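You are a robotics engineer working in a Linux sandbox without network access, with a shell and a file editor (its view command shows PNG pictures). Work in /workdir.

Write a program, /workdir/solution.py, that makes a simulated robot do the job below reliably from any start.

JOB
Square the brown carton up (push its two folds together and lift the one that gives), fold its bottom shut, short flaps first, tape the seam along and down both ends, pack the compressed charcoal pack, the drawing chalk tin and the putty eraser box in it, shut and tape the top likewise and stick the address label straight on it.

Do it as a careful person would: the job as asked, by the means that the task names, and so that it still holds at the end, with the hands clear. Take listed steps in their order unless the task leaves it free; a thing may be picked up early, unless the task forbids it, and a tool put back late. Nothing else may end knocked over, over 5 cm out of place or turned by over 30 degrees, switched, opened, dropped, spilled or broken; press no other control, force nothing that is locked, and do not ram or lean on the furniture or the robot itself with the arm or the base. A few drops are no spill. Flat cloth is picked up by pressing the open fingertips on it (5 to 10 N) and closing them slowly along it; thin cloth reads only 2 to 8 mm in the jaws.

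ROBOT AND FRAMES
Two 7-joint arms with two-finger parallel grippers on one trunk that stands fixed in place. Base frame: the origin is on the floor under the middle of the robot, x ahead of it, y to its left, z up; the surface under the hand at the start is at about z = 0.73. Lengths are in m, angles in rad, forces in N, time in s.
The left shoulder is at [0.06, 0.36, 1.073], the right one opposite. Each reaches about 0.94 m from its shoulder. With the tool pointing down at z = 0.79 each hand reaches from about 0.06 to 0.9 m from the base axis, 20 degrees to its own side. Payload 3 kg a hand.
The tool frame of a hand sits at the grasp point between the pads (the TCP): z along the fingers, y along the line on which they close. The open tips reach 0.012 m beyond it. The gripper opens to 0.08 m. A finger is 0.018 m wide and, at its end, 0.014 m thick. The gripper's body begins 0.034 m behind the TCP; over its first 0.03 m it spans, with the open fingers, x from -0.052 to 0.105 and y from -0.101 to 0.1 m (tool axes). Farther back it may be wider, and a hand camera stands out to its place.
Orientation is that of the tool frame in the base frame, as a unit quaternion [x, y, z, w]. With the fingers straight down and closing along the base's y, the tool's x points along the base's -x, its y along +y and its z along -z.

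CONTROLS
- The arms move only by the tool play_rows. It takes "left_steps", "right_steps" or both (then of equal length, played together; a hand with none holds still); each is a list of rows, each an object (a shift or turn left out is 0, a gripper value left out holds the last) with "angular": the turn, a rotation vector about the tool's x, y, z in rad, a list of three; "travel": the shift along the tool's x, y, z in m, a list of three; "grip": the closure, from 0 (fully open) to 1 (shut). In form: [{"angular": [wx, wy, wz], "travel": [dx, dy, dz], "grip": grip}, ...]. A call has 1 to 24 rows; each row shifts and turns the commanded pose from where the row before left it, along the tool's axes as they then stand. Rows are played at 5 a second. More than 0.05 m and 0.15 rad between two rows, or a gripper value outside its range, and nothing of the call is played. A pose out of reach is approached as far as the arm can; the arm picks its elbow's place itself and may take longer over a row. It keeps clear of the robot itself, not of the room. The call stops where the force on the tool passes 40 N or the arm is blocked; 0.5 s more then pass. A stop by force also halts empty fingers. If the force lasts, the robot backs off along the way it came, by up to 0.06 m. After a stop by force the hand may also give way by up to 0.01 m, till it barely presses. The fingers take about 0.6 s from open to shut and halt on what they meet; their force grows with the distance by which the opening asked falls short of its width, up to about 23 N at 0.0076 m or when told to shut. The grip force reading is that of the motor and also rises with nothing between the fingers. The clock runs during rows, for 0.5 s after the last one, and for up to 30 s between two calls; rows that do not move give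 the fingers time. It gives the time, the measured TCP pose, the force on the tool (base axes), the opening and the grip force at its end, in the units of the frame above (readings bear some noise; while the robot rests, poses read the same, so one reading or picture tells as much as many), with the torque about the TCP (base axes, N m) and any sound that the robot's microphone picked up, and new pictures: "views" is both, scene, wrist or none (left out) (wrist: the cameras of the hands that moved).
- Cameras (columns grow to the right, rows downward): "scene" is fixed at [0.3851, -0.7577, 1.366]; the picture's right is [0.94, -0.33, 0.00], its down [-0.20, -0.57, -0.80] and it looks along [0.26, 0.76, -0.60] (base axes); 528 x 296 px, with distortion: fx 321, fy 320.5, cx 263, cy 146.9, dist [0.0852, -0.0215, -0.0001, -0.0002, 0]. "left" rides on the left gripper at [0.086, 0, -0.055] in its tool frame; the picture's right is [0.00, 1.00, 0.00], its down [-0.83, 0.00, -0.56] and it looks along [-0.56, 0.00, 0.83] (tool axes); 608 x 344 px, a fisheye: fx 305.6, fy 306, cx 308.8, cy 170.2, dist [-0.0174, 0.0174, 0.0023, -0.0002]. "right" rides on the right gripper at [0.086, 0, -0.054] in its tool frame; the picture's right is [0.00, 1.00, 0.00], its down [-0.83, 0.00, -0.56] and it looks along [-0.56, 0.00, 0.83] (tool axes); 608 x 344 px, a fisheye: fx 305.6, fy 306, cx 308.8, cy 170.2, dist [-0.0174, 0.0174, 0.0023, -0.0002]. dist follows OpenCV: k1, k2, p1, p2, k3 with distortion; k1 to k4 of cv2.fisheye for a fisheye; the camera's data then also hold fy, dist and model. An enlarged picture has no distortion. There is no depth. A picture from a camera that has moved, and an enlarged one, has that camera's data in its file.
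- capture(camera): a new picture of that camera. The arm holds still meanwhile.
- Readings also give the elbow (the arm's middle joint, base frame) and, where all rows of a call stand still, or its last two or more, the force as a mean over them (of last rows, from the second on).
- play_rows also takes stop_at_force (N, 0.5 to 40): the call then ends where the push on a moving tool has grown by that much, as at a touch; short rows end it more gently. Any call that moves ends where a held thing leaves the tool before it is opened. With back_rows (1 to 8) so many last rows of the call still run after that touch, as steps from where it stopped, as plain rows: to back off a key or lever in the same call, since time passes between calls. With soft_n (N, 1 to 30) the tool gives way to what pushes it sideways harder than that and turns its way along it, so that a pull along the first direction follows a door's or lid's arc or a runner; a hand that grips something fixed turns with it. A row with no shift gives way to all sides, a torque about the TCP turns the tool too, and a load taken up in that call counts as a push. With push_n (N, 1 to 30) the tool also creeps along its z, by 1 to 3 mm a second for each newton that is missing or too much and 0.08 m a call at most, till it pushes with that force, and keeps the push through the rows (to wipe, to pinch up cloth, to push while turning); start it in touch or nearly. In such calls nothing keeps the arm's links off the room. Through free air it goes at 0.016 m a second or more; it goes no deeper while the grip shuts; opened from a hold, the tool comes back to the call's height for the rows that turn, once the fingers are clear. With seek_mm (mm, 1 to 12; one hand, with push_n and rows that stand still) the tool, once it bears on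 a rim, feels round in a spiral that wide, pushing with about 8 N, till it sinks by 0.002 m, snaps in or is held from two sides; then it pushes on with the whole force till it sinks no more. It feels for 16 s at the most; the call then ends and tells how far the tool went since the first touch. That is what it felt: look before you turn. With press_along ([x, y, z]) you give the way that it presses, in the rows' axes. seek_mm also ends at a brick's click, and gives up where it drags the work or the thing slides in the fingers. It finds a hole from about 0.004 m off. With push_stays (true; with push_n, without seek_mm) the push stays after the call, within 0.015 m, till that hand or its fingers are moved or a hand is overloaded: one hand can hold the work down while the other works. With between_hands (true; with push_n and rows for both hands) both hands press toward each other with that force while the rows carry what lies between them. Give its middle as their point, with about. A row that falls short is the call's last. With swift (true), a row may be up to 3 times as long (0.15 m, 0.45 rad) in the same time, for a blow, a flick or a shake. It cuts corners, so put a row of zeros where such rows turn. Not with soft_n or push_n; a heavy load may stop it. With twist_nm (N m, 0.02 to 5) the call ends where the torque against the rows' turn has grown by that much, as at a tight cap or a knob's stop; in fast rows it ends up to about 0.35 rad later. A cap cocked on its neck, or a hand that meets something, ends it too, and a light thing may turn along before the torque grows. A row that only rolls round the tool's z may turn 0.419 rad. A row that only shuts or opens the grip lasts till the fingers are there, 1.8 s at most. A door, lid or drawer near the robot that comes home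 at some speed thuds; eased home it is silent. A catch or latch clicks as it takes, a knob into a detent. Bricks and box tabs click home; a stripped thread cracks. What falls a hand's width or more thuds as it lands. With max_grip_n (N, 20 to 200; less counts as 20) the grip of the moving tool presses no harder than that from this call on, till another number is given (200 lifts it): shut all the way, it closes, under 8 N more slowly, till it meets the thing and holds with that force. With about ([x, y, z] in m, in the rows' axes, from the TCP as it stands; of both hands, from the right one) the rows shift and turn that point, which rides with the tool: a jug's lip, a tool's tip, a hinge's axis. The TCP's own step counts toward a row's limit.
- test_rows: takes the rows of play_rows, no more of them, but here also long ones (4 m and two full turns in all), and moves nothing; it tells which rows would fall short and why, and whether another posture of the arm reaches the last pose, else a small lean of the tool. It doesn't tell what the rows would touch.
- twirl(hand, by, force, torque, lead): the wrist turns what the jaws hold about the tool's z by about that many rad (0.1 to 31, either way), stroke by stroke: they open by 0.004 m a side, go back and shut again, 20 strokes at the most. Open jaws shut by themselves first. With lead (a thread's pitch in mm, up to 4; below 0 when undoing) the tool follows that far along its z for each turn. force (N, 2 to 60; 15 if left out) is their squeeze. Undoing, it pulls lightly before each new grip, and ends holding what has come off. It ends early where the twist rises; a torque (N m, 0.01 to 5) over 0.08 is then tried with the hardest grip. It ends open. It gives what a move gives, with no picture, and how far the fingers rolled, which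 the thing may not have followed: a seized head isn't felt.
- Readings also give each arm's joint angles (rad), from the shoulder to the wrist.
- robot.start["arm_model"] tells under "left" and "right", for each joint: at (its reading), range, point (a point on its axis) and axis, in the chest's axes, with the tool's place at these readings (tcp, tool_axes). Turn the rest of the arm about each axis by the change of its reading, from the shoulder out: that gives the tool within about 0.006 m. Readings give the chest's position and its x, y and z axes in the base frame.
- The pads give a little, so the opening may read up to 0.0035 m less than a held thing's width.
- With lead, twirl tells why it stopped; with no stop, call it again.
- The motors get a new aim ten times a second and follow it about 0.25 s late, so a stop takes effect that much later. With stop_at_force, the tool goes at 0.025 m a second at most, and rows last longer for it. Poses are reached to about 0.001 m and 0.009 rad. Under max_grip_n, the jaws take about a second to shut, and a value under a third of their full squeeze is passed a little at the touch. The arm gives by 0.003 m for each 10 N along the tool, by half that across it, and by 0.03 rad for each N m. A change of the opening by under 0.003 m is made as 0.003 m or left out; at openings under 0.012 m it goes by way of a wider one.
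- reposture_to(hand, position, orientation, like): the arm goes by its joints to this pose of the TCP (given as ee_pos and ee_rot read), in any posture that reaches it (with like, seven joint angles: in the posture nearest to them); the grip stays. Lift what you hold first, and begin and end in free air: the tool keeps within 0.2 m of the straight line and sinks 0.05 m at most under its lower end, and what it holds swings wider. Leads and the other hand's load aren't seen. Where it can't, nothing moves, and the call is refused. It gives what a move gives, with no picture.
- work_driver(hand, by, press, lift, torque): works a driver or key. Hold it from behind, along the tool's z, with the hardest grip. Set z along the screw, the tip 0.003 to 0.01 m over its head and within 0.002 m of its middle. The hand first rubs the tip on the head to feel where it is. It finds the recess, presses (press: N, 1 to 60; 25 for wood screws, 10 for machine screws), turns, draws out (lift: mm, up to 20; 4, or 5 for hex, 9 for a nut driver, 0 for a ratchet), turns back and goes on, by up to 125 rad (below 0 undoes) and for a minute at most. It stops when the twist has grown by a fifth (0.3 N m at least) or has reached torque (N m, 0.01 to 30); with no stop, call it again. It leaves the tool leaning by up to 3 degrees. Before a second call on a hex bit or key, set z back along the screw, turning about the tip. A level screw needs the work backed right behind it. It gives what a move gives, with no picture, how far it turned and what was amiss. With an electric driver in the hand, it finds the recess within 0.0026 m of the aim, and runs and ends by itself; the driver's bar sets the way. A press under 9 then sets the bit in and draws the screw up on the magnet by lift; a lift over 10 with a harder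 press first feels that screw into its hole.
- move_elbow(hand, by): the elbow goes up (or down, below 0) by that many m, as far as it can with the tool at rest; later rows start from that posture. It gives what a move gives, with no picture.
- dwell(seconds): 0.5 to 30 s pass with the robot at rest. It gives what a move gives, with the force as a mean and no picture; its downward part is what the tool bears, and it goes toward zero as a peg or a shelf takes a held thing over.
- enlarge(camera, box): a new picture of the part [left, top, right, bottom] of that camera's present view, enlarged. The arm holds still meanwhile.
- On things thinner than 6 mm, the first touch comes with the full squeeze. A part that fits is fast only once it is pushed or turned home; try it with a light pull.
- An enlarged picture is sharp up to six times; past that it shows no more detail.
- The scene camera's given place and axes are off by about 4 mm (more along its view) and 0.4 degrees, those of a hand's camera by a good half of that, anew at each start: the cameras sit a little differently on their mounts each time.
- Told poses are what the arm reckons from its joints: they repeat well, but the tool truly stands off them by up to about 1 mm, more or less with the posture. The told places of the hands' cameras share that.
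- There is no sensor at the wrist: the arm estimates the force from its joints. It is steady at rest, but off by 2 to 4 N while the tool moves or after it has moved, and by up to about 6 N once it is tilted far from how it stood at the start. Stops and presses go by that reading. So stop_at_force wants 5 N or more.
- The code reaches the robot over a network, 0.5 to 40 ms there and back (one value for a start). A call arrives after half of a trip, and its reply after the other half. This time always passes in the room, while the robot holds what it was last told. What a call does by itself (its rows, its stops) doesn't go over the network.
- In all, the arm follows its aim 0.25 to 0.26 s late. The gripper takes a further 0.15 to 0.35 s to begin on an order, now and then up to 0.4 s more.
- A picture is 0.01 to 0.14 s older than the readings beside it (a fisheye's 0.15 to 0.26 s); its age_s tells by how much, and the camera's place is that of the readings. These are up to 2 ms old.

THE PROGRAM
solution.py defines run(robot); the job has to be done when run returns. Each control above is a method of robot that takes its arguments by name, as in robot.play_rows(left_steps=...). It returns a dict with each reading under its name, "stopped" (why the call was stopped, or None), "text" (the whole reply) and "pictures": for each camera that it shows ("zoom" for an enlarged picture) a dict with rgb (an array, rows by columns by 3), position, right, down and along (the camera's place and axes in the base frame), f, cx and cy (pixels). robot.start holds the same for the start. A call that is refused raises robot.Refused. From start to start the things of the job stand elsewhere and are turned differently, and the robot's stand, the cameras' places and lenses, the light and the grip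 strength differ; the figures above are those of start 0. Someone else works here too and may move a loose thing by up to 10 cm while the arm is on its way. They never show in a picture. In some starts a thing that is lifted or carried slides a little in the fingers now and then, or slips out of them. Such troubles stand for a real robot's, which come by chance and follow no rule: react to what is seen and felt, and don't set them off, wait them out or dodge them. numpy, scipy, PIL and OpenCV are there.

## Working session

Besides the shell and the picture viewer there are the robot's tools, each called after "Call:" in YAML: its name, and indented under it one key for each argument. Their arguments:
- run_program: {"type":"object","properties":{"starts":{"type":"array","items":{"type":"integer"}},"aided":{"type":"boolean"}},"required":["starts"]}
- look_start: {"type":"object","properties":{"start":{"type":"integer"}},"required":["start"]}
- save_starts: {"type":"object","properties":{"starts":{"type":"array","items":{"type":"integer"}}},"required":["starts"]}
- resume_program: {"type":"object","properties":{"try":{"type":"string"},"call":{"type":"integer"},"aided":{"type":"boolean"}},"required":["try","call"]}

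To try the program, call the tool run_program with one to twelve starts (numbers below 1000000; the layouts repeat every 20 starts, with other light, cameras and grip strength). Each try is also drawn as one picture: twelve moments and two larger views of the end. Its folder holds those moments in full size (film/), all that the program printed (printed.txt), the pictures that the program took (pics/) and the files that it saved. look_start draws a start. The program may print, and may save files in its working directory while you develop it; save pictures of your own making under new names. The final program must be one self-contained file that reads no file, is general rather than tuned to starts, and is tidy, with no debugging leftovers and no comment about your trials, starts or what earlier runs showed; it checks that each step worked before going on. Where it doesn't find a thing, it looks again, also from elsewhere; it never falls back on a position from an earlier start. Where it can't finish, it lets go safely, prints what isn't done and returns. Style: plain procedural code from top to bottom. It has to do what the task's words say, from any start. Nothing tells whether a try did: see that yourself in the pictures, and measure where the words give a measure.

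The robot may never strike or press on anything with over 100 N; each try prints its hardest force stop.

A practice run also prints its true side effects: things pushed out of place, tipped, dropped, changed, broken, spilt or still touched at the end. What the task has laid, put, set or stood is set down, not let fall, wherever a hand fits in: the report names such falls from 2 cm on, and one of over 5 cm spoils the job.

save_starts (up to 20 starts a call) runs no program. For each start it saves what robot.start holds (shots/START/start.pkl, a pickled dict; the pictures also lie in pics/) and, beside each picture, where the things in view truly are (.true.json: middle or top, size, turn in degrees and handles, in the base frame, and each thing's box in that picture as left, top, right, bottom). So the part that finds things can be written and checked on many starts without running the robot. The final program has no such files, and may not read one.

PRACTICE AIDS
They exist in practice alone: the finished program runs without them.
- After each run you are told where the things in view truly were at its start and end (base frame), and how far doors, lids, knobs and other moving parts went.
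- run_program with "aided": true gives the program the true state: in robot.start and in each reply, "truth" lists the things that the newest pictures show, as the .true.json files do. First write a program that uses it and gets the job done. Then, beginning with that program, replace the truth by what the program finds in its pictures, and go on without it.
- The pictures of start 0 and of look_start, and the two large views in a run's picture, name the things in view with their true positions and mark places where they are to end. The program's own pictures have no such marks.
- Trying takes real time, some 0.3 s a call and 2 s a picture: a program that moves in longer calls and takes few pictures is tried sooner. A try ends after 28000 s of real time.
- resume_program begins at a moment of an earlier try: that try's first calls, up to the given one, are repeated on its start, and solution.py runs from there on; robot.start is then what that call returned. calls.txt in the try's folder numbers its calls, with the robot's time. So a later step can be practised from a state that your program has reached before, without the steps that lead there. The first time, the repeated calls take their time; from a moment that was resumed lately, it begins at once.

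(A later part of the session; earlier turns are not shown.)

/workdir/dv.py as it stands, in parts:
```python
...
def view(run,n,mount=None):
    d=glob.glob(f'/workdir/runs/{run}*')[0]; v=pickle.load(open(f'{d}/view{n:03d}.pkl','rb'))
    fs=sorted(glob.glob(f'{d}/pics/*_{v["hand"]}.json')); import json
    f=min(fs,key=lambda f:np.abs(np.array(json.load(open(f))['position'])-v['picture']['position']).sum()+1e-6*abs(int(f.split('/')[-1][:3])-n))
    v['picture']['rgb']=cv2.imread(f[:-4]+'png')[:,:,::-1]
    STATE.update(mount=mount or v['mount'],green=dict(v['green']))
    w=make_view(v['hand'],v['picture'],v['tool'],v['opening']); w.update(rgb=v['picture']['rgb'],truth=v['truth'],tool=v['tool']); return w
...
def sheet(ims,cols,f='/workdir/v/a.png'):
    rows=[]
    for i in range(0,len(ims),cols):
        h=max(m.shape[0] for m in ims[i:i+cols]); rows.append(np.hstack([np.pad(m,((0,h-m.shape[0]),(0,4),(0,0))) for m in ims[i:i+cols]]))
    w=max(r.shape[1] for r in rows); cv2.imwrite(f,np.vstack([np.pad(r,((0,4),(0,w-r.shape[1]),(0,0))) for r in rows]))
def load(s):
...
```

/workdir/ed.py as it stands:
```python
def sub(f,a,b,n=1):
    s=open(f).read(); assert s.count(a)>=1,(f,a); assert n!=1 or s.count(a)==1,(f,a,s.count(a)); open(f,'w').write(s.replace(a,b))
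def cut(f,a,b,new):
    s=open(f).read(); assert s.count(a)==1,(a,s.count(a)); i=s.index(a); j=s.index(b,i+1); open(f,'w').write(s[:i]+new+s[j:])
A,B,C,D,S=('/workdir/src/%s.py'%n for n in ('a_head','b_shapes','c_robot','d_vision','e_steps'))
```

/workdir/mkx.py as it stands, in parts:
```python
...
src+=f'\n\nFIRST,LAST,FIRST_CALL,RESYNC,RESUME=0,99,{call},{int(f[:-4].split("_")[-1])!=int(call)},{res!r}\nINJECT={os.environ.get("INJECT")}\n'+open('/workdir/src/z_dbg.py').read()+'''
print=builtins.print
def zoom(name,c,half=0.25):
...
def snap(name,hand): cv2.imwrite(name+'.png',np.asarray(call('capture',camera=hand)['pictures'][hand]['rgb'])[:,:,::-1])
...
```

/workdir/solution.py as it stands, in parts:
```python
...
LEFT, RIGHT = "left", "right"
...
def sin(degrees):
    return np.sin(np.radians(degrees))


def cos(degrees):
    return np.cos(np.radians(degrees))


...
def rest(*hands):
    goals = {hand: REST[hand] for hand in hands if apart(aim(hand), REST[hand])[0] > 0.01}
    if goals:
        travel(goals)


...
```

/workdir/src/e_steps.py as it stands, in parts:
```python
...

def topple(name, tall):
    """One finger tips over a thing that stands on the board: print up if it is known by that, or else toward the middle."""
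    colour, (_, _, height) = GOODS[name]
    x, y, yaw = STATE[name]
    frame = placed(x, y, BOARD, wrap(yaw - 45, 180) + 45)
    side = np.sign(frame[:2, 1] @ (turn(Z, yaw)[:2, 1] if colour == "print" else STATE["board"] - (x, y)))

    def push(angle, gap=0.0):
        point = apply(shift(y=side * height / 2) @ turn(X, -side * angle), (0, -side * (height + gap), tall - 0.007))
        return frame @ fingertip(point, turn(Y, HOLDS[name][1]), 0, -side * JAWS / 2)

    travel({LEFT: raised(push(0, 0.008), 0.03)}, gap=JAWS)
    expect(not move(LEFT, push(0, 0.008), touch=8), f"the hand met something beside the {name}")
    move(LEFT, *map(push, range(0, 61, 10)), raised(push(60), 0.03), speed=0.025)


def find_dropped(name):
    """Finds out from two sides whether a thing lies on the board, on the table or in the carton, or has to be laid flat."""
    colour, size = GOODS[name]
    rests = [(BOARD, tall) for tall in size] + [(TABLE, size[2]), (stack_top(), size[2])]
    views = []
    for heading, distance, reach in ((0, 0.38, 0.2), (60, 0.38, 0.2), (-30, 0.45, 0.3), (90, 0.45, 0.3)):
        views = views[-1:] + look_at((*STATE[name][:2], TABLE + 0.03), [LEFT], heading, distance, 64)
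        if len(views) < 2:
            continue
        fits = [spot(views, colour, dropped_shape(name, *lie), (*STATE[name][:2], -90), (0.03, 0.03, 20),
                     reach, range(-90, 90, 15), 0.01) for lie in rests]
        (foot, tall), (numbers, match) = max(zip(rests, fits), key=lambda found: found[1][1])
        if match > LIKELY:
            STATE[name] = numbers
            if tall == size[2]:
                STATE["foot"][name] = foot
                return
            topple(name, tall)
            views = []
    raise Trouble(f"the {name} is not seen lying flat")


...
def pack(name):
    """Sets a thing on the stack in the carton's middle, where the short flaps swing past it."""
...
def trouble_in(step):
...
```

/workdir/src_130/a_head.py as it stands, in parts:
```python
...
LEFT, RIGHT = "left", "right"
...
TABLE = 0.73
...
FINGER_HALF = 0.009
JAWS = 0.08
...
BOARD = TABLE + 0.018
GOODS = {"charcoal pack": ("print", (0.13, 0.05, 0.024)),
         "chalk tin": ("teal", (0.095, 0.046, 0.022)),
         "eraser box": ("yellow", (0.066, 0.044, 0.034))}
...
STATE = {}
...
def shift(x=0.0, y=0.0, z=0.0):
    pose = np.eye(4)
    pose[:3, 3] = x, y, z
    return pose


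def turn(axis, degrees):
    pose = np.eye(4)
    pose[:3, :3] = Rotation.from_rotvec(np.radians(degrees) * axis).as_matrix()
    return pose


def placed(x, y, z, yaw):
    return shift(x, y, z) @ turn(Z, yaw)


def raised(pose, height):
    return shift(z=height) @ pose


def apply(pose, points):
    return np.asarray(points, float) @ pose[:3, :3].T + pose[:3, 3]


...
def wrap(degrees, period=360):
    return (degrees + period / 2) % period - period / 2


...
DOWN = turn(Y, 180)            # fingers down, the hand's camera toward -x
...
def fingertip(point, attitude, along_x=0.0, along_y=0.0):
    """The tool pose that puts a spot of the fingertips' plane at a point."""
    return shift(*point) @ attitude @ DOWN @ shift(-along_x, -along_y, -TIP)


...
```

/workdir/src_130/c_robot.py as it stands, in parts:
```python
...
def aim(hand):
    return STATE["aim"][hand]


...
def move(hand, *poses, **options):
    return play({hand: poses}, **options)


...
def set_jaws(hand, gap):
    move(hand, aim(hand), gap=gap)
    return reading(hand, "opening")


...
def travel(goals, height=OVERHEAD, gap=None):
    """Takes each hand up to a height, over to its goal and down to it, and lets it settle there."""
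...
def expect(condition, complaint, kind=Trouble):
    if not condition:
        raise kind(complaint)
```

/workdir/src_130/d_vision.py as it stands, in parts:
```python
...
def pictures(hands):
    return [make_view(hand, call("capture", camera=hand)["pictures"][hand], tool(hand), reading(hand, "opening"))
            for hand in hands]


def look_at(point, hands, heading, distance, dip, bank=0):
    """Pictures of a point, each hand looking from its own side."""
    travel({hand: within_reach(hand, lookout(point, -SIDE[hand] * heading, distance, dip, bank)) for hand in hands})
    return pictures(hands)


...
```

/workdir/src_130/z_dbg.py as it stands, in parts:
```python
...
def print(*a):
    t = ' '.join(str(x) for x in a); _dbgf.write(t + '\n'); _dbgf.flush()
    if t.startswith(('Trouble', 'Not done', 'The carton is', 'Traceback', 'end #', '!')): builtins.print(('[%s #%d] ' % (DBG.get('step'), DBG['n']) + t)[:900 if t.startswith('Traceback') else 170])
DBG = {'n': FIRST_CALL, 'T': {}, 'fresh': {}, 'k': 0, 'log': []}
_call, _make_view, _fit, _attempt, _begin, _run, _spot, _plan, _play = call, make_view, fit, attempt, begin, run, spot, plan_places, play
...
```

Call:
resume_program:
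  try: "130_start262"
  call: 271
  aided: true

```text
start 262: the program ran to its end; ended at 654 s after 100 calls; force stops 0; side effects: none; picture: runs/131_start262/film.png
truly, at the start (base frame, m): brown carton middle [0.698, -0.082, 0.732], turned -92.0 degrees; compressed charcoal pack middle [0.607, 0.13, 0.76], turned 88.0 degrees; brown carton inside top [0.658, -0.081, 0.813], turned -92.0 degrees; drawing chalk tin middle [0.696, 0.112, 0.759], turned 88.0 degrees; putty eraser box middle [0.69, 0.227, 0.765], turned 178.0 degrees; address label middle [0.818, 0.122, 0.805], turned -85.0 degrees; brown carton back bottom flap middle [0.607, -0.24, 0.741], turned to 0.0 degrees (shut 90.0, open 0.0); brown carton right bottom flap middle [0.61, -0.27, 0.735], turned to -0.0 degrees (shut 90.0, open 0.0); brown carton back wall middle [0.693, -0.242, 0.741], turned to 178.0 degrees (shut 90.0, open 0.0); brown carton right wall middle [0.693, -0.273, 0.735], turned to 2.0 degrees (shut 90.0, open 0.0); brown carton front bottom flap middle [0.611, -0.08, 0.732], turned to 0.0 degrees (shut 90.0, open 0.0); brown carton left bottom flap middle [0.616, -0.05, 0.738], turned to 0.0 degrees (shut 90.0, open 0.0); order board middle [0.653, 0.158, 0.746], turned 88.0 degrees; brown carton back top flap middle [0.78, -0.245, 0.741], turned to 0.0 degrees (shut 90.0, open 0.0); brown carton left wall middle [0.699, -0.052, 0.738], turned to 2.0 degrees (shut 90.0, open 0.0); brown carton front top flap middle [0.784, -0.085, 0.732], turned to 0.0 degrees (shut 90.0, open 0.0)
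truly, at the end (base frame, m): brown carton middle [0.607, -0.253, 0.777], turned 179.0 degrees; compressed charcoal pack middle [0.604, -0.164, 0.746], turned 89.0 degrees; drawing chalk tin middle [0.603, -0.165, 0.769], turned 89.0 degrees; putty eraser box middle [0.604, -0.162, 0.797], turned -90.0 degrees; address label middle [0.836, 0.125, 0.806], turned -84.0 degrees; brown carton right top flap middle [0.493, -0.17, 0.86], turned to -0.0 degrees (shut 90.0, open 0.0); brown carton left top flap middle [0.716, -0.172, 0.86], turned to 0.0 degrees (shut 90.0, open 0.0); brown carton back top flap middle [0.603, -0.058, 0.849], turned to -49.6 degrees (shut 90.0, open 0.0); brown carton front top flap middle [0.607, -0.283, 0.85], turned to -48.8 degrees (shut 90.0, open 0.0); brown carton back wall middle [0.602, -0.089, 0.777], turned to 92.4 degrees (shut 90.0, open 0.0); brown carton right wall middle [0.493, -0.169, 0.777], turned to 87.6 degrees (shut 90.0, open 0.0); brown carton left wall middle [0.716, -0.172, 0.777], turned to 87.6 degrees (shut 90.0, open 0.0); brown carton back bottom flap middle [0.602, -0.13, 0.732], turned to 90.1 degrees (shut 90.0, open 0.0); brown carton front bottom flap middle [0.607, -0.212, 0.732], turned to 90.1 degrees (shut 90.0, open 0.0); brown carton right bottom flap middle [0.533, -0.168, 0.736], turned to 89.8 degrees (shut 90.0, open 0.0); brown carton left bottom flap middle [0.676, -0.173, 0.736], turned to 89.8 degrees (shut 90.0, open 0.0)
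truly, parts that move: brown carton back bottom flap turns from 90 (shut) to 0 (open) degrees: 0 at the start, -2.3 to 90.3 on the way, 90.1 at the end; brown carton right bottom flap turns from 90 (shut) to 0 (open) degrees: -0 at the start, -0 to 149.3 on the way, 89.8 at the end; brown carton back wall turns from 90 (shut) to 0 (open) degrees: 178 at the start, 45 to 178 on the way, 92.4 at the end; brown carton right wall turns from 90 (shut) to 0 (open) degrees: 2 at the start, 2 to 135 on the way, 87.6 at the end; brown carton front bottom flap turns from 90 (shut) to 0 (open) degrees: 0 at the start, 0 to 90.3 on the way, 90.1 at the end; brown carton left bottom flap turns from 90 (shut) to 0 (open) degrees: 0 at the start, 0 to 153.1 on the way, 89.8 at the end; brown carton back top flap turns from 90 (shut) to 0 (open) degrees: 0 at the start, -86.2 to 1 on the way, -49.6 at the end; brown carton left wall turns from 90 (shut) to 0 (open) degrees: 2 at the start, 2 to 135 on the way, 87.6 at the end
halk tin is not seen lying flat
  fit 298 brown upri q0.92 (0.604 -0.167 0.2) [ 92 -50 -49   1 -23] err -1.2 1.7 0.2 bbf=90 btf=-50 fbf=90 ftf=-49 lw=88 rbf=90
  fit 301 teal  q0.14 (0.647 0.083 -79.4) err -41.8 -13.7 0.6 
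  fit 301 teal  q0.36 (0.671 0.118 -81.2) err -18.1 21.4 -1.2 
  fit 301 teal  q0.59 (0.676 0.095 -80.3) err -13.3 -2.0 -0.3 
  fit 301 teal  q0.59 (0.676 0.095 -80.1) err -13.2 -2.0 -0.1 
  fit 301 teal  q0.95 (0.687 0.098 -79.8) err -2.0 0.6 0.2 
  fit 301 teal  q0.07 (0.660 0.090 -72.5) err -29.3 -6.9 7.5 
  fit 301 teal  q0.58 (0.692 0.093 -80.6) err 3.5 -4.2 -0.6 
  fit 301 teal  q0.59 (0.682 0.099 -80.1) err -7.3 2.2 -0.1 
  fit 301 teal  q0.58 (0.682 0.099 -80.0) err -7.4 2.2 -0.0 
  fit 306 teal  q0.98 (0.687 0.097 -79.1) err -2.1 0.4 0.9 
  fit 306 yellow  q1.00 (0.688 0.227 -2.4) err -2.5 -0.4 -0.4 
  fit 308 teal  q0.98 (0.691 0.098 -79.7) err 1.7 0.5 0.3 
LIKE chalk tin 0.79
LIKE chalk tin 0.84
  fit 322 teal  q1.00 (0.605 -0.164 88.9) err 1.5 0.1 -0.1 
chalk tin True
  fit 326 brown upri q0.93 (0.604 -0.167 0.2) [ 92 -50 -49   1 -23] err -1.4 1.8 0.2 bbf=90 btf=-50 fbf=90 ftf=-49 lw=88 rbf=90
  fit 330 yellow  q1.00 (0.688 0.227 -1.5) err -2.0 0.0 0.5 
  fit 332 yellow  q1.00 (0.688 0.227 -1.8) err -2.0 -0.3 0.2 
LIKE eraser box 0.85
   #338 travel:497 stopped in row 11 (left hand): the held thing left the tool; the commanded pose is now the measured one
Trouble: the eraser box slipped out of the jaws
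  fit 346 brown upri q0.93 (0.604 -0.167 0.2) [ 92 -50 -49   1 -23] err -1.6 1.6 0.2 bbf=90 btf=-50 fbf=90 ftf=-49 lw=88 rbf=90
  fit 349 yellow  q0.03 (0.641 0.015 -90.0) err -10.4 -44.7 53.0 
  fit 349 yellow  q0.54 (0.638 0.059 -139.5) err -13.0 -1.1 3.5 
  fit 349 yellow  q0.39 (0.643 0.043 -51.8) err -8.4 -16.9 -88.8 
  fit 349 yellow  q0.65 (0.646 0.065 -143.1) err -5.0 4.7 -0.1 
  fit 349 yellow  q0.42 (0.646 0.046 -53.5) err -5.1 -14.5 89.5 
  fit 349 yellow  q1.00 (0.649 0.060 -142.7) err -2.1 0.4 0.3 
  fit 349 yellow  q0.31 (0.648 0.042 -52.8) err -3.4 -18.2 -89.8 
  fit 349 yellow  q0.70 (0.655 0.060 -140.5) err 4.4 -0.3 2.5 
  fit 349 yellow  q0.12 (0.635 0.038 -82.8) err -15.7 -22.3 60.2 
  fit 349 yellow  q0.37 (0.643 0.068 -136.8) err -8.4 7.7 6.2 
  fit 354 yellow  q1.00 (0.649 0.060 -141.8) err -1.9 -0.3 1.2 
  fit 356 yellow  q1.00 (0.649 0.059 -141.8) err -1.5 -1.0 1.2 
LIKE eraser box 0.86
LIKE eraser box 0.9
  fit 370 yellow  q0.69 (0.607 -0.162 89.6) err 2.9 -0.4 -0.4 
eraser box True
end #371 t654 cpu 9
```

```bash
cd /workdir && head -60 runs/131_start262/dbg.txt | cut -c1-150; ./lg 131_start262 272 312 | cut -c1-140 | sed 's/| bbf.*|/|/'; python3 - <<'E'
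import pickle,glob
for f in sorted(glob.glob('/workdir/runs/131_start262/view*.pkl')):
    t=pickle.load(open(f,'rb'))['truth']
    print(f[-7:-4],[(k[:8],t[k]['centre'],t[k]['yaw'],t[k].get('tilt')) for k in ('label feeder','drawing chalk tin') if k in t])
E
```

```text
272 t481 repo straighten:480| L[0.4528,-0.0151,1.0981] F[-0.3,0.9,0.3] o0.0000 | bbf=90 btf=-50 fbf=90 ftf=-49 lw=88 rbf=90 c[0.609,-0.25,0.
273 t484 travel:497| L[0.4527,-0.0151,1.0982] F[0.2,-0.1,0.9] o0.0000 R[0.453,-0.3179,1.0994] F[-0.6,-0.6,0.3] o0.0722 | bbf=90 btf=-50 fbf=
276 t488 travel:497| L[0.5908,0.0501,1.0463] F[-0.3,0.0,0.8] o0.0000 | 
278 t491 travel:497| L[0.6309,0.1214,1.0459] F[-0.5,-0.2,-0.1] o0.0000 | 
280 t498 travel:497| L[0.6724,0.1007,0.9571] F[0.1,1.0,0.7] o0.0800 | 
281 t500 travel:497| L[0.6726,0.1005,0.8291] F[-0.1,-0.1,-0.2] o0.0800 | bbf=90 btf=-50 ftf=-49 lbf=90 lw=88 c[0.609,-0.25,0.777] y-180 t90 
282 t501 topple:1407| L[0.6728,0.1002,0.799] F[0.8,0.5,0.9] o0.0800 | 
283 t506 topple:1408| L[0.6216,0.088,0.8283] F[-0.4,0.9,-0.1] o0.0800 | 
284 t510 travel:497| L[0.5983,0.0456,1.1092] F[-0.1,0.6,-0.7] o0.0800 | btf=-50 fbf=90 ftf=-49 lw=88 rbf=90 c[0.609,-0.25,0.777] y-180 t90 |
286 t515 travel:497| L[0.6939,0.213,1.1093] F[0.2,-0.1,1.1] o0.0800 | btf=-50 fbf=90 ftf=-49 rbf=90 c[0.609,-0.25,0.777] y-180 t90 | 
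288 t523 travel:497| L[0.6722,0.113,1.0507] F[0.5,1.4,0.2] o0.0800 | btf=-50 ftf=-49 lw=88 rbf=90 c[0.609,-0.25,0.777] y-180 t90 | 
289 t526 travel:497| L[0.667,0.0959,0.8281] F[1.5,0.3,-0.6] o0.0800 | 
290 t527 topple:1407| L[0.6682,0.0963,0.799] F[0.1,-0.3,0.3] o0.0800 | 
291 t532 topple:1408| L[0.7205,0.1066,0.8283] F[0.5,1.4,-0.4] o0.0800 |
292 t533 let_go:1654| L[0.7194,0.1141,0.8675] F[0.4,0.5,-0.9] o0.0800 R[0.4463,-0.3244,1.1374] F[1.2,0.7,0.1] o0.0722 | bbf=90 btf=-50 ftf=-
293 t534 straighten:477| L[0.7201,0.1141,1.0607] F[0.2,-0.1,-0.4] o0.0800 | 
294 t537 repo straighten:480| L[0.48,0.1602,1.0997] F[0.7,0.0,0.5] o0.0800 | btf=-50 ftf=-49 rbf=90 c[0.609,-0.25,0.777] y-180 t90 | 
295 t540 travel:497| L[0.4799,0.1601,1.0998] F[-0.1,0.3,0.1] o0.0800 R[0.4799,-0.5795,1.1] F[0.3,1.1,-0.3] o0.0722 | btf=-50 ftf=-49 c[0.609
296 t542 repo straighten:480| L[0.4527,-0.0161,1.0981] F[-0.2,1.1,0.5] o0.0800 | bbf=90 btf=-50 fbf=90 ftf=-49 rbf=90 c[0.609,-0.25,0.777] y
297 t545 travel:497| L[0.4535,-0.0151,1.098] F[0.7,1.2,0.3] o0.0800 R[0.4531,-0.3182,1.0988] F[0.5,-1.0,-0.3] o0.0722 | bbf=90 btf=-50 fbf=9
300 t548 travel:497| L[0.5673,0.0891,1.0456] F[0.4,0.1,0.2] o0.0800 | 
302 t552 travel:497| L[0.6074,0.1583,1.0469] F[0.1,0.4,-0.2] o0.0800 | btf=-50 fbf=90 ftf=-49 rbf=90 c[0.609,-0.25,0.777] y-180 t90 | 
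304 t556 travel:497| R[0.4799,-0.5802,1.0999] F[-0.2,0.3,0.0] o0.0722 | 
305 t559 travel:497| L[0.6154,0.0973,1.0287] F[-0.7,1.0,0.7] o0.0800 | 
307 t564 travel:497| L[0.6861,0.0998,0.8905] F[0.1,0.5,-0.9] o0.0621 | 
309 t565 take_goods:1515| L[0.6886,0.1011,0.7949] F[0.6,0.6,-0.8] o0.0621 | bbf=90 btf=-50 fbf=90 lbf=90 lw=88 rbf=90 c[0.609,-0.25,0.777] y
310 t566 take_goods:1516| L[0.6893,0.1013,0.771] F[0.3,1.0,0.3] o0.0621 | bbf=90 btf=-50 fbf=90 lbf=90 lw=88 rbf=90 c[0.609,-0.25,0.777] y-1
312 t568 set_jaws:425| L[0.6891,0.1009,0.771] F[0.6,1.6,0.0] o0.0461 | bbf=90 btf=-50 fbf=90 lbf=90 lw=88 rbf=90 c[0.609,-0.25,0.777] y-180 
274 [('drawing ', [0.696, 0.101, 0.771], 102.0, 90)]
275 [('drawing ', [0.696, 0.101, 0.771], 102.0, 90)]
277 [('drawing ', [0.696, 0.101, 0.771], 102.0, 90)]
279 [('label fe', [0.844, 0.124, 0.767], -85.0, 0), ('drawing ', [0.696, 0.101, 0.771], 102.0, 90)]
285 [('drawing ', [0.65, 0.09, 0.771], 103.0, 90)]
287 [('label fe', [0.844, 0.124, 0.767], -85.0, 0), ('drawing ', [0.65, 0.09, 0.771], 103.0, 90)]
298 [('drawing ', [0.689, 0.097, 0.759], 100.0, 0)]
299 [('drawing ', [0.689, 0.097, 0.759], 100.0, 0)]
301 [('label fe', [0.845, 0.124, 0.767], -85.0, 0), ('drawing ', [0.689, 0.097, 0.759], 100.0, 0)]
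303 [('label fe', [0.845, 0.124, 0.767], -85.0, 0), ('drawing ', [0.689, 0.097, 0.759], 100.0, 0)]
306 [('label fe', [0.845, 0.124, 0.767], -85.0, 0), ('drawing ', [0.689, 0.097, 0.759], 100.0, 0)]
308 [('label fe', [0.845, 0.124, 0.767], -85.0, 0), ('drawing ', [0.689, 0.097, 0.759], 100.0, 0)]
311 [('label fe', [0.845, 0.124, 0.767], -85.0, 0), ('drawing ', [0.689, 0.097, 0.759], 100.0, 0)]
315 [('drawing ', [0.603, -0.164, 0.941], 89.0, 4)]
322 [('drawing ', [0.603, -0.164, 0.769], 89.0, 0)]
326 [('drawing ', [0.603, -0.164, 0.769], 89.0, 0)]
327 [('drawing ', [0.603, -0.164, 0.769], 89.0, 0)]
330 [('label fe', [0.845, 0.124, 0.767], -85.0, 0), ('drawing ', [0.603, -0.164, 0.769], 89.0, 0)]
332 [('label fe', [0.845, 0.124, 0.767], -85.0, 0), ('drawing ', [0.603, -0.164, 0.769], 89.0, 0)]
335 [('label fe', [0.845, 0.124, 0.767], -85.0, 0), ('drawing ', [0.603, -0.164, 0.769], 89.0, 0)]
346 [('drawing ', [0.603, -0.164, 0.769], 89.0, 0)]
347 [('drawing ', [0.603, -0.164, 0.769], 89.0, 0)]
349 [('drawing ', [0.603, -0.164, 0.769], 89.0, 0)]
351 [('label fe', [0.845, 0.124, 0.767], -85.0, 0), ('drawing ', [0.603, -0.164, 0.769], 89.0, 0)]
354 [('label fe', [0.845, 0.124, 0.767], -85.0, 0), ('drawing ', [0.603, -0.164, 0.769], 89.0, 0)]
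356 [('label fe', [0.845, 0.124, 0.767], -85.0, 0), ('drawing ', [0.603, -0.164, 0.769], 89.0, 0)]
359 [('label fe', [0.845, 0.124, 0.767], -85.0, 0), ('drawing ', [0.603, -0.165, 0.769], 89.0, 0)]
363 [('drawing ', [0.603, -0.165, 0.769], 89.0, 0)]
370 [('drawing ', [0.603, -0.165, 0.769], 89.0, 0)]
```

```bash
cd /workdir && python3 - <<'E'
import pickle,glob
for f in sorted(glob.glob('/workdir/runs/131_start262/view*.pkl')):
    t=pickle.load(open(f,'rb'))['truth']
    if 'address label' in t: print(f[-7:-4],t['address label']['centre'],end='; ')
E
python3 - <<'E'
from ed import *
cut(S,'def topple(name, tall):','def find_dropped(','''def topple(name, tall):
    """Tips over a thing that stands on the board: print up if it is known by that, or else toward the board's middle."""
    colour, (_, _, height) = GOODS[name]
    x, y, yaw = STATE[name]
    frame = placed(x, y, BOARD, wrap(yaw + 135, 180) - 45)
    side = np.sign(frame[:2, 0] @ (turn(Z, yaw)[:2, 1] if colour == "print" else STATE["board"] - (x, y)))

    def push(depth):      # the fingers rise as they go, or the thing would only slide
        return frame @ fingertip((side * (depth - height / 2 - FINGER_HALF), 0, tall - 0.013 + depth / 2), shift())

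    travel({LEFT: raised(push(-0.008), 0.03)}, gap=0)
    expect(not move(LEFT, push(-0.008), touch=8), f"the hand met something beside the {name}")
    move(LEFT, push(0.045), speed=0.03)


''')
E
cat > x.py <<'E'
def where(name):
    pictures([LEFT]); t=DBG['T'][{'chalk tin':'drawing chalk tin','eraser box':'putty eraser box'}[name]]; return t
def experiment():
    name='chalk tin'
    STATE['board']=np.array([STATE['board'],0.16]) if np.ndim(STATE['board'])==0 else STATE['board']
    STATE['foot'].pop(name); STATE[name]=(0.671,0.051,88.3)
    find_dropped(name); print('TIN',where(name))
    name='eraser box'
    for k,(lean,end) in enumerate(((50,-12),(50,-12))):
        look_at((*STATE[name][:2],TABLE+0.03),[LEFT],0,0.36,64); t=where(name)
        x,y,_=t['centre']; yaw=wrap(t['yaw']+90-45,180)+45
        g=lambda x,y,z,a: placed(x,y,BOARD+z,yaw)@turn(Y,a)@DOWN
        travel({LEFT:g(x,y,0.06,lean)},gap=JAWS); move(LEFT,g(x,y,0.024,lean),touch=8); print('width',set_jaws(LEFT,0))
        move(LEFT,g(x,y,0.06,lean),g(0.665,0.205,0.06,end),g(0.665,0.205,0.036,end),speed=0.08); set_jaws(LEFT,JAWS); move(LEFT,raised(aim(LEFT),0.1))
        print('TIPPED',where(name)); STATE['foot'].pop(name,None)
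        trouble_in(lambda: find_dropped(name)); print('ERASER',where(name))
    snap('end',LEFT)
E
python3 mkx.py 130_start262 11 271 x.py; sed -i "s/^print=builtins.print$/print=lambda *a: None if str(a[0]).startswith('  fit') else builtins.print(*a)/" mkx.py; python3 mkx.py 130_start262 11 271 x.py
```

```text
274 [0.818, 0.122, 0.805]; 275 [0.818, 0.122, 0.805]; 277 [0.818, 0.122, 0.805]; 279 [0.818, 0.122, 0.805]; 285 [0.818, 0.122, 0.805]; 287 [0.818, 0.122, 0.805]; 298 [0.836, 0.125, 0.806]; 299 [0.836, 0.125, 0.806]; 301 [0.836, 0.125, 0.806]; 303 [0.836, 0.125, 0.806]; 306 [0.836, 0.125, 0.806]; 308 [0.836, 0.125, 0.806]; 311 [0.836, 0.125, 0.806]; 315 [0.836, 0.125, 0.806]; 322 [0.836, 0.125, 0.806]; 326 [0.836, 0.125, 0.806]; 327 [0.836, 0.125, 0.806]; 330 [0.836, 0.125, 0.806]; 332 [0.836, 0.125, 0.806]; 335 [0.836, 0.125, 0.806]; 346 [0.836, 0.125, 0.806]; 347 [0.836, 0.125, 0.806]; 349 [0.836, 0.125, 0.806]; 351 [0.836, 0.125, 0.806]; 354 [0.836, 0.125, 0.806]; 356 [0.836, 0.125, 0.806]; 359 [0.836, 0.125, 0.806]; 363 [0.836, 0.125, 0.806]; 370 [0.836, 0.125, 0.806]; 
```

Call:
resume_program:
  try: "130_start262"
  call: 271
  aided: true

```text
start 262: the program ran to its end; ended at 596 s after 58 calls; force stops 0; side effects: none; picture: runs/132_start262/film.png
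truly, at the start (base frame, m): brown carton middle [0.698, -0.082, 0.732], turned -92.0 degrees; compressed charcoal pack middle [0.607, 0.13, 0.76], turned 88.0 degrees; brown carton inside top [0.658, -0.081, 0.813], turned -92.0 degrees; drawing chalk tin middle [0.696, 0.112, 0.759], turned 88.0 degrees; putty eraser box middle [0.69, 0.227, 0.765], turned 178.0 degrees; address label middle [0.818, 0.122, 0.805], turned -85.0 degrees; brown carton back bottom flap middle [0.607, -0.24, 0.741], turned to 0.0 degrees (shut 90.0, open 0.0); brown carton right bottom flap middle [0.61, -0.27, 0.735], turned to -0.0 degrees (shut 90.0, open 0.0); brown carton back wall middle [0.693, -0.242, 0.741], turned to 178.0 degrees (shut 90.0, open 0.0); brown carton right wall middle [0.693, -0.273, 0.735], turned to 2.0 degrees (shut 90.0, open 0.0); brown carton front bottom flap middle [0.611, -0.08, 0.732], turned to 0.0 degrees (shut 90.0, open 0.0); brown carton left bottom flap middle [0.616, -0.05, 0.738], turned to 0.0 degrees (shut 90.0, open 0.0); order board middle [0.653, 0.158, 0.746], turned 88.0 degrees; brown carton back top flap middle [0.78, -0.245, 0.741], turned to 0.0 degrees (shut 90.0, open 0.0); brown carton left wall middle [0.699, -0.052, 0.738], turned to 2.0 degrees (shut 90.0, open 0.0); brown carton front top flap middle [0.784, -0.085, 0.732], turned to 0.0 degrees (shut 90.0, open 0.0)
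truly, at the end (base frame, m): brown carton middle [0.609, -0.25, 0.777], turned -180.0 degrees; compressed charcoal pack middle [0.604, -0.162, 0.746], turned 89.0 degrees; brown carton inside top [0.609, -0.169, 0.738], turned -180.0 degrees; drawing chalk tin middle [0.655, 0.071, 0.759], turned 99.0 degrees; putty eraser box middle [0.665, 0.204, 0.765], turned 179.0 degrees; address label middle [0.818, 0.122, 0.805], turned -85.0 degrees; order board middle [0.653, 0.158, 0.746], turned 88.0 degrees; brown carton back top flap middle [0.602, -0.056, 0.849], turned to -49.6 degrees (shut 90.0, open 0.0); label feeder middle [0.844, 0.124, 0.767], turned -85.0 degrees; brown carton front top flap middle [0.609, -0.281, 0.85], turned to -48.9 degrees (shut 90.0, open 0.0); brown carton back wall middle [0.602, -0.087, 0.777], turned to 92.4 degrees (shut 90.0, open 0.0); red tape gun middle [0.714, -0.692, 0.759], turned 0.0 degrees
truly, parts that move: brown carton back bottom flap turns from 90 (shut) to 0 (open) degrees: 0 at the start, 0 to 90.1 on the way, 90.1 at the end; brown carton right bottom flap turns from 90 (shut) to 0 (open) degrees: -0 at the start, -0 to 89.8 on the way, 89.8 at the end; brown carton back wall turns from 90 (shut) to 0 (open) degrees: 178 at the start, 92.4 to 178 on the way, 92.4 at the end; brown carton right wall turns from 90 (shut) to 0 (open) degrees: 2 at the start, 2 to 87.6 on the way, 87.6 at the end; brown carton front bottom flap turns from 90 (shut) to 0 (open) degrees: 0 at the start, 0 to 90.1 on the way, 90.1 at the end; brown carton left bottom flap turns from 90 (shut) to 0 (open) degrees: 0 at the start, 0 to 89.8 on the way, 89.8 at the end; brown carton back top flap turns from 90 (shut) to 0 (open) degrees: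 0 at the start, -49.6 to 0 on the way, -49.6 at the end; brown carton left wall turns from 90 (shut) to 0 (open) degrees: 2 at the start, 2 to 87.6 on the way, 87.6 at the end
TIN {'name': 'drawing chalk tin', 'centre': [0.658, 0.092, 0.759], 'size': [0.095, 0.046, 0.022], 'yaw': 103.0, 'tilt': 180, 'foot_top_z': [0.748, 0.77]}
width 0.0658
TIPPED {'name': 'putty eraser box', 'centre': [0.665, 0.196, 0.77], 'size': [0.066, 0.044, 0.034], 'yaw': 178.0, 'tilt': 90, 'foot_top_z': [0.748, 0.792]}
Trouble: the eraser box is not seen lying flat
ERASER {'name': 'putty eraser box', 'centre': [0.662, 0.139, 0.776], 'size': [0.066, 0.044, 0.034], 'yaw': 179.0, 'tilt': 130, 'foot_top_z': [0.748, 0.803]}
width 0.0658
TIPPED {'name': 'putty eraser box', 'centre': [0.665, 0.204, 0.765], 'size': [0.066, 0.044, 0.034], 'yaw': 179.0, 'tilt': 180, 'foot_top_z': [0.748, 0.782]}
ERASER {'name': 'putty eraser box', 'centre': [0.665, 0.204, 0.765], 'size': [0.066, 0.044, 0.034], 'yaw': 179.0, 'tilt': 180, 'foot_top_z': [0.748, 0.782]}
end #329 t594 cpu 10
```

```bash
cd /workdir && cat > x.py <<'E'
def where(name):
    pictures([LEFT]); t=DBG['T'][{'chalk tin':'drawing chalk tin','eraser box':'putty eraser box'}[name]]; return {k:t[k] for k in ('centre','yaw','tilt')}
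def experiment():
    name='chalk tin'
    STATE['board']=np.array([STATE['board'],0.16]) if np.ndim(STATE['board'])==0 else STATE['board']
    STATE['foot'].pop(name); STATE[name]=(0.671,0.051,88.3)
    print(_attempt(lambda: pack(name)),'TIN',where(name))
    name='eraser box'
    look_at((*STATE[name][:2],TABLE+0.03),[LEFT],0,0.36,64); t=where(name)
    x,y,_=t['centre']; yaw=wrap(t['yaw']+90-45,180)+45
    g=lambda x,y,z,a: placed(x,y,BOARD+z,yaw)@turn(Y,a)@DOWN
    travel({LEFT:g(x,y,0.06,50)},gap=JAWS); move(LEFT,g(x,y,0.024,50),touch=8); print('width',set_jaws(LEFT,0))
    move(LEFT,g(x,y,0.06,50),g(0.665,0.205,0.06,-12),g(0.665,0.205,0.036,-12),speed=0.08); set_jaws(LEFT,JAWS); move(LEFT,raised(aim(LEFT),0.1))
    print('TIPPED',where(name)); STATE['foot'].pop(name,None)
    print(_attempt(lambda: pack(name)),'ERASER',where(name))
    snap('end',LEFT)
E
python3 mkx.py 130_start262 11 271 x.py
```

```text
(no output)
```

Call:
resume_program:
  try: "130_start262"
  call: 271
  aided: true

```text
start 262: the program ran to its end; ended at 763 s after 139 calls; force stops 0; side effects: none; picture: runs/133_start262/film.png
truly, at the start (base frame, m): brown carton middle [0.698, -0.082, 0.732], turned -92.0 degrees; compressed charcoal pack middle [0.607, 0.13, 0.76], turned 88.0 degrees; brown carton inside top [0.658, -0.081, 0.813], turned -92.0 degrees; drawing chalk tin middle [0.696, 0.112, 0.759], turned 88.0 degrees; putty eraser box middle [0.69, 0.227, 0.765], turned 178.0 degrees; address label middle [0.818, 0.122, 0.805], turned -85.0 degrees; brown carton back bottom flap middle [0.607, -0.24, 0.741], turned to 0.0 degrees (shut 90.0, open 0.0); brown carton right bottom flap middle [0.61, -0.27, 0.735], turned to -0.0 degrees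 (shut 90.0, open 0.0); brown carton back wall middle [0.693, -0.242, 0.741], turned to 178.0 degrees (shut 90.0, open 0.0); brown carton right wall middle [0.693, -0.273, 0.735], turned to 2.0 degrees (shut 90.0, open 0.0); brown carton front bottom flap middle [0.611, -0.08, 0.732], turned to 0.0 degrees (shut 90.0, open 0.0); brown carton left bottom flap middle [0.616, -0.05, 0.738], turned to 0.0 degrees (shut 90.0, open 0.0); order board middle [0.653, 0.158, 0.746], turned 88.0 degrees; brown carton back top flap middle [0.78, -0.245, 0.741], turned to 0.0 degrees (shut 90.0, open 0.0); brown carton left wall middle [0.699, -0.052, 0.738], turned to 2.0 degrees (shut 90.0, open 0.0); brown carton front top flap middle [0.784, -0.085, 0.732], turned to 0.0 degrees (shut 90.0, open 0.0)
truly, at the end (base frame, m): brown carton middle [0.609, -0.25, 0.777], turned -180.0 degrees; compressed charcoal pack middle [0.604, -0.162, 0.746], turned 89.0 degrees; brown carton inside top [0.609, -0.169, 0.738], turned -180.0 degrees; drawing chalk tin middle [0.603, -0.164, 0.769], turned 89.0 degrees; putty eraser box middle [0.666, 0.15, 0.77], turned 178.0 degrees; address label middle [0.818, 0.122, 0.805], turned -85.0 degrees; brown carton back top flap middle [0.602, -0.056, 0.849], turned to -49.6 degrees (shut 90.0, open 0.0); order board middle [0.653, 0.158, 0.746], turned 88.0 degrees; brown carton right top flap middle [0.494, -0.169, 0.86], turned to -0.0 degrees (shut 90.0, open 0.0); brown carton front top flap middle [0.609, -0.281, 0.85], turned to -48.9 degrees (shut 90.0, open 0.0); brown carton back wall middle [0.602, -0.087, 0.777], turned to 92.4 degrees (shut 90.0, open 0.0); red tape gun middle [0.714, -0.692, 0.759], turned 0.0 degrees
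truly, parts that move: brown carton back bottom flap turns from 90 (shut) to 0 (open) degrees: 0 at the start, 0 to 90.1 on the way, 90.1 at the end; brown carton right bottom flap turns from 90 (shut) to 0 (open) degrees: -0 at the start, -0 to 89.8 on the way, 89.8 at the end; brown carton back wall turns from 90 (shut) to 0 (open) degrees: 178 at the start, 92.4 to 178 on the way, 92.4 at the end; brown carton right wall turns from 90 (shut) to 0 (open) degrees: 2 at the start, 2 to 87.6 on the way, 87.6 at the end; brown carton front bottom flap turns from 90 (shut) to 0 (open) degrees: 0 at the start, 0 to 90.1 on the way, 90.1 at the end; brown carton left bottom flap turns from 90 (shut) to 0 (open) degrees: 0 at the start, 0 to 89.8 on the way, 89.8 at the end; brown carton back top flap turns from 90 (shut) to 0 (open) degrees: 0 at the start, -49.6 to 0 on the way, -49.6 at the end; brown carton left wall turns from 90 (shut) to 0 (open) degrees: 2 at the start, 2 to 87.6 on the way, 87.6 at the end
LIKE chalk tin 0.67
LIKE chalk tin 0.68
True TIN {'centre': [0.603, -0.164, 0.769], 'yaw': 89.0, 'tilt': 180}
width 0.0658
TIPPED {'centre': [0.667, 0.199, 0.77], 'yaw': 180.0, 'tilt': 90}
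Trouble: the eraser box is not seen lying flat
Trouble: the eraser box is not seen lying flat
Trouble: the eraser box is not seen lying flat
Trouble: the eraser box is not seen lying flat
False ERASER {'centre': [0.666, 0.15, 0.77], 'yaw': 178.0, 'tilt': 90}
end #410 t763 cpu 23
```

```bash
cd /workdir && python3 - <<'E'
from ed import *
cut(S,'    def push(depth):      # the fingers rise','def find_dropped(','''    def pull(angle, gap=-0.001):      # on the front edge of its top: pushed from behind, it would only slide
        point = apply(shift(side * height / 2) @ turn(Y, side * angle), (-side * 0.007, 0, tall + gap))
        return frame @ fingertip(point, shift(), side * FINGER_HALF)

    travel({LEFT: pull(0, 0.025)}, gap=0)
    move(LEFT, pull(0, 0.004), speed=0.04)
    move(LEFT, *map(pull, range(0, 51, 10)), pull(40, 0.025), speed=0.012)


''')
E
python3 mkx.py 130_start262 11 271 x.py; python3 - <<'E'
from dv import *
import glob
ns=sorted(int(f[-7:-4]) for f in glob.glob('/workdir/runs/133_start262/view*.pkl')); print(ns[:16])
ims=[np.ascontiguousarray(view('133_start262',n)['rgb'][:,:,::-1]) for n in ns[7:9]]
sheet(ims,2)
E
```

```text
[274, 275, 277, 279, 284, 286, 289, 291, 294, 298, 305, 306, 308, 309, 316, 320]
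```

Call:
resume_program:
  try: "130_start262"
  call: 271
  aided: true

```text
start 262: the program ran to its end; ended at 726 s after 150 calls; force stops 0; side effects: none; picture: runs/134_start262/film.png
truly, at the start (base frame, m): brown carton middle [0.698, -0.082, 0.732], turned -92.0 degrees; compressed charcoal pack middle [0.607, 0.13, 0.76], turned 88.0 degrees; brown carton inside top [0.658, -0.081, 0.813], turned -92.0 degrees; drawing chalk tin middle [0.696, 0.112, 0.759], turned 88.0 degrees; putty eraser box middle [0.69, 0.227, 0.765], turned 178.0 degrees; address label middle [0.818, 0.122, 0.805], turned -85.0 degrees; brown carton back bottom flap middle [0.607, -0.24, 0.741], turned to 0.0 degrees (shut 90.0, open 0.0); brown carton right bottom flap middle [0.61, -0.27, 0.735], turned to -0.0 degrees (shut 90.0, open 0.0); brown carton back wall middle [0.693, -0.242, 0.741], turned to 178.0 degrees (shut 90.0, open 0.0); brown carton right wall middle [0.693, -0.273, 0.735], turned to 2.0 degrees (shut 90.0, open 0.0); brown carton front bottom flap middle [0.611, -0.08, 0.732], turned to 0.0 degrees (shut 90.0, open 0.0); brown carton left bottom flap middle [0.616, -0.05, 0.738], turned to 0.0 degrees (shut 90.0, open 0.0); order board middle [0.653, 0.158, 0.746], turned 88.0 degrees; brown carton back top flap middle [0.78, -0.245, 0.741], turned to 0.0 degrees (shut 90.0, open 0.0); brown carton left wall middle [0.699, -0.052, 0.738], turned to 2.0 degrees (shut 90.0, open 0.0); brown carton front top flap middle [0.784, -0.085, 0.732], turned to 0.0 degrees (shut 90.0, open 0.0)
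truly, at the end (base frame, m): brown carton middle [0.609, -0.25, 0.777], turned -180.0 degrees; compressed charcoal pack middle [0.605, -0.162, 0.746], turned 89.0 degrees; drawing chalk tin middle [0.603, -0.163, 0.769], turned 90.0 degrees; putty eraser box middle [0.603, -0.162, 0.797], turned -90.0 degrees; address label middle [0.818, 0.122, 0.805], turned -85.0 degrees; brown carton right top flap middle [0.494, -0.169, 0.86], turned to -0.0 degrees (shut 90.0, open 0.0); brown carton left top flap middle [0.717, -0.168, 0.86], turned to 0.0 degrees (shut 90.0, open 0.0); brown carton back top flap middle [0.602, -0.056, 0.849], turned to -49.6 degrees (shut 90.0, open 0.0); brown carton front top flap middle [0.609, -0.281, 0.85], turned to -48.9 degrees (shut 90.0, open 0.0); brown carton back wall middle [0.602, -0.087, 0.777], turned to 92.4 degrees (shut 90.0, open 0.0); brown carton right wall middle [0.494, -0.169, 0.777], turned to 87.6 degrees (shut 90.0, open 0.0); brown carton left wall middle [0.717, -0.168, 0.777], turned to 87.6 degrees (shut 90.0, open 0.0); brown carton back bottom flap middle [0.602, -0.128, 0.732], turned to 90.1 degrees (shut 90.0, open 0.0); brown carton front bottom flap middle [0.609, -0.21, 0.732], turned to 90.1 degrees (shut 90.0, open 0.0); brown carton right bottom flap middle [0.534, -0.167, 0.736], turned to 89.8 degrees (shut 90.0, open 0.0); brown carton left bottom flap middle [0.677, -0.17, 0.736], turned to 89.8 degrees (shut 90.0, open 0.0)
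truly, parts that move: brown carton back bottom flap turns from 90 (shut) to 0 (open) degrees: 0 at the start, 0 to 90.1 on the way, 90.1 at the end; brown carton right bottom flap turns from 90 (shut) to 0 (open) degrees: -0 at the start, -0 to 89.8 on the way, 89.8 at the end; brown carton back wall turns from 90 (shut) to 0 (open) degrees: 178 at the start, 92.4 to 178 on the way, 92.4 at the end; brown carton right wall turns from 90 (shut) to 0 (open) degrees: 2 at the start, 2 to 87.6 on the way, 87.6 at the end; brown carton front bottom flap turns from 90 (shut) to 0 (open) degrees: 0 at the start, 0 to 90.1 on the way, 90.1 at the end; brown carton left bottom flap turns from 90 (shut) to 0 (open) degrees: 0 at the start, 0 to 89.8 on the way, 89.8 at the end; brown carton back top flap turns from 90 (shut) to 0 (open) degrees: 0 at the start, -49.6 to 0 on the way, -49.6 at the end; brown carton left wall turns from 90 (shut) to 0 (open) degrees: 2 at the start, 2 to 87.6 on the way, 87.6 at the end
Trouble: the chalk tin is not seen lying flat
LIKE chalk tin 0.48
LIKE chalk tin 0.43
True TIN {'centre': [0.603, -0.163, 0.769], 'yaw': 90.0, 'tilt': 180}
width 0.0658
TIPPED {'centre': [0.666, 0.194, 0.77], 'yaw': 177.0, 'tilt': 90}
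LIKE eraser box 0.15
LIKE eraser box 0.18
LIKE eraser box 0.14
LIKE eraser box 0.11
Trouble: the eraser box does not come into the jaws
LIKE eraser box 0.12
LIKE eraser box 0.13
LIKE eraser box 0.12
True ERASER {'centre': [0.603, -0.162, 0.797], 'yaw': -90.0, 'tilt': 180}
end #421 t726 cpu 13
```

View /workdir/v/a.png

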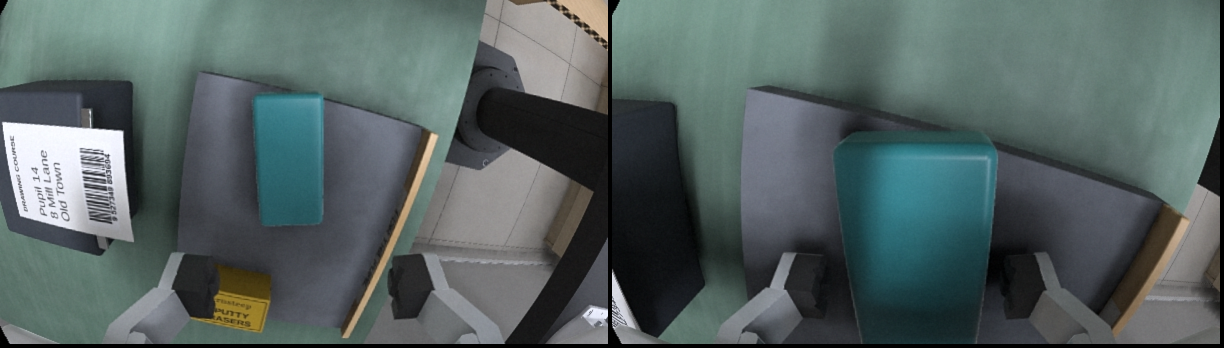

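```bash
cd /workdir && ./lg 134_start262 272 330 topple | cut -c1-70; ./lg 134_start262 330 420 topple | cut -c1-70; python3 - <<'E'
import pickle,glob
last=None
for f in sorted(glob.glob('/workdir/runs/134_start262/view*.pkl')):
    t=pickle.load(open(f,'rb'))['truth']
    k='drawing chalk tin'
    if k in t:
        s=(t[k]['centre'],t[k]['yaw'],t[k].get('tilt'))
        if s!=last: print(f[-7:-4],s)
        last=s
E
```

```text
280 t497 travel:497| L[0.6816,0.0993,0.8309] F[-0.1,0.4,-0.4] o0.0000 
281 t498 topple:1407| L[0.6809,0.0976,0.8102] F[-0.5,0.2,0.1] o0.0000 
282 t503 topple:1408| L[0.6439,0.0895,0.7958] F[-0.3,-0.7,0.5] o0.0000
283 t506 topple:1408| L[0.6338,0.087,0.8192] F[0.0,0.5,-0.3] o0.0000 |
288 t520 travel:497| L[0.6825,0.0985,0.8303] F[-0.9,0.4,0.6] o0.0000 |
289 t522 topple:1407| L[0.6817,0.099,0.8101] F[1.1,1.4,0.8] o0.0000 | 
290 t527 topple:1408| L[0.6442,0.0909,0.796] F[1.7,0.8,0.4] o0.0000 | 
291 t530 topple:1408| L[0.6345,0.0889,0.8186] F[0.4,-0.5,-0.2] o0.0000
343 t618 travel:497| L[0.6626,0.1762,0.829] F[0.2,0.8,-1.3] o0.0000 | 
344 t619 topple:1407| L[0.663,0.1766,0.8084] F[-0.3,0.3,-0.1] o0.0000 
345 t624 topple:1408| L[0.6618,0.1408,0.7947] F[0.2,0.8,-0.6] o0.0000 
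346 t627 topple:1408| L[0.6615,0.1306,0.8167] F[0.0,0.5,-0.2] o0.0000 
274 ([0.696, 0.101, 0.771], 102.0, 90)
285 ([0.697, 0.102, 0.771], 102.0, 90)
298 ([0.69, 0.1, 0.759], 101.0, 180)
315 ([0.603, -0.164, 0.94], 90.0, 176)
322 ([0.603, -0.163, 0.769], 90.0, 180)
```

```bash
cd /workdir && python3 - <<'E'
from ed import *
sub(S,'def pull(angle, gap=-0.001):','def pull(angle, gap=-0.002):')
sub(S,'(-side * 0.007, 0, tall + gap)','(-side * 0.0085, 0, tall + gap)')
E
ls runs/130_start262/state_*; cat > x.py <<'E'
N={'chalk tin':'drawing chalk tin','eraser box':'putty eraser box','charcoal pack':'compressed charcoal pack'}
def where(name):
    look_at((0.66,0.15,TABLE+0.03),[LEFT],0,0.36,64); t=DBG['T'][N[name]]; return {k:t[k] for k in ('centre','yaw','tilt')}
def g(x,y,z,yaw,a): return placed(x,y,BOARD+z,yaw)@turn(Y,a)@DOWN
def stand(name,to,side):
    L,W,H=GOODS[name][1]
    t=where(name); x,y,_=t['centre']; yaw=wrap(t['yaw']-45,180)+45
    x,y=np.array([x,y])+(L/2-0.015)*np.array([cos(yaw),sin(yaw)])
    travel({LEFT:g(x,y,0.06,yaw,45)},gap=W+0.016); move(LEFT,g(x,y,H/2+0.006,yaw,45),touch=8); print('width',set_jaws(LEFT,0))
    move(LEFT,g(x,y,0.16,yaw,45),g(*to,0.16,90,45),g(*to,0.16,90,-45),g(*to,L-0.015+0.003,90,-45),speed=0.08); set_jaws(LEFT,JAWS); move(LEFT,aim(LEFT)@shift(z=-0.06))
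    t=where(name); print('STOOD',t)
    if not side: return
    x,y,_=t['centre']
    travel({LEFT:g(x,y,L+0.03,0,-45)},gap=0.05); move(LEFT,g(x,y,L-0.015,0,-45),touch=8); print('width',set_jaws(LEFT,0))
    move(LEFT,g(x,y,0.16,0,-45),g(x,y,0.16,side,-45),g(x,y,0.16,side,45),g(to[0],to[1]+L/2-0.015,0.1,side,45),g(to[0],to[1]+L/2-0.015,W/2+0.003,side,45),speed=0.08); set_jaws(LEFT,0.05); move(LEFT,aim(LEFT)@shift(z=-0.06))
    print('SIDE',where(name))
def experiment():
    rest(RIGHT)
    STATE['board']=np.array([0.664,0.156])
    name='charcoal pack'; STATE[name]=(0.607,0.13,88)
    stand(name,(0.62,0.14),90); STATE['foot'].pop(name,None)
    trouble_in(lambda: find_dropped(name)); print('AFTER',where(name))
E
python3 mkx.py 130_start262 10 $(ls runs/130_start262/state_10_* | sed 's/.*_//; s/.pkl//') x.py; grep -n "FIRST,LAST" solution.py | cut -c1-70
```

```text
runs/130_start262/state_00_0.pkl
runs/130_start262/state_01_9.pkl
runs/130_start262/state_02_22.pkl
runs/130_start262/state_03_56.pkl
runs/130_start262/state_04_73.pkl
runs/130_start262/state_05_99.pkl
runs/130_start262/state_06_123.pkl
runs/130_start262/state_07_183.pkl
runs/130_start262/state_08_185.pkl
runs/130_start262/state_09_199.pkl
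runs/130_start262/state_10_225.pkl
runs/130_start262/state_11_250.pkl
1719:FIRST,LAST,FIRST_CALL,RESYNC,RESUME=0,99,225,False,'gASV1g4AAAAAA
```

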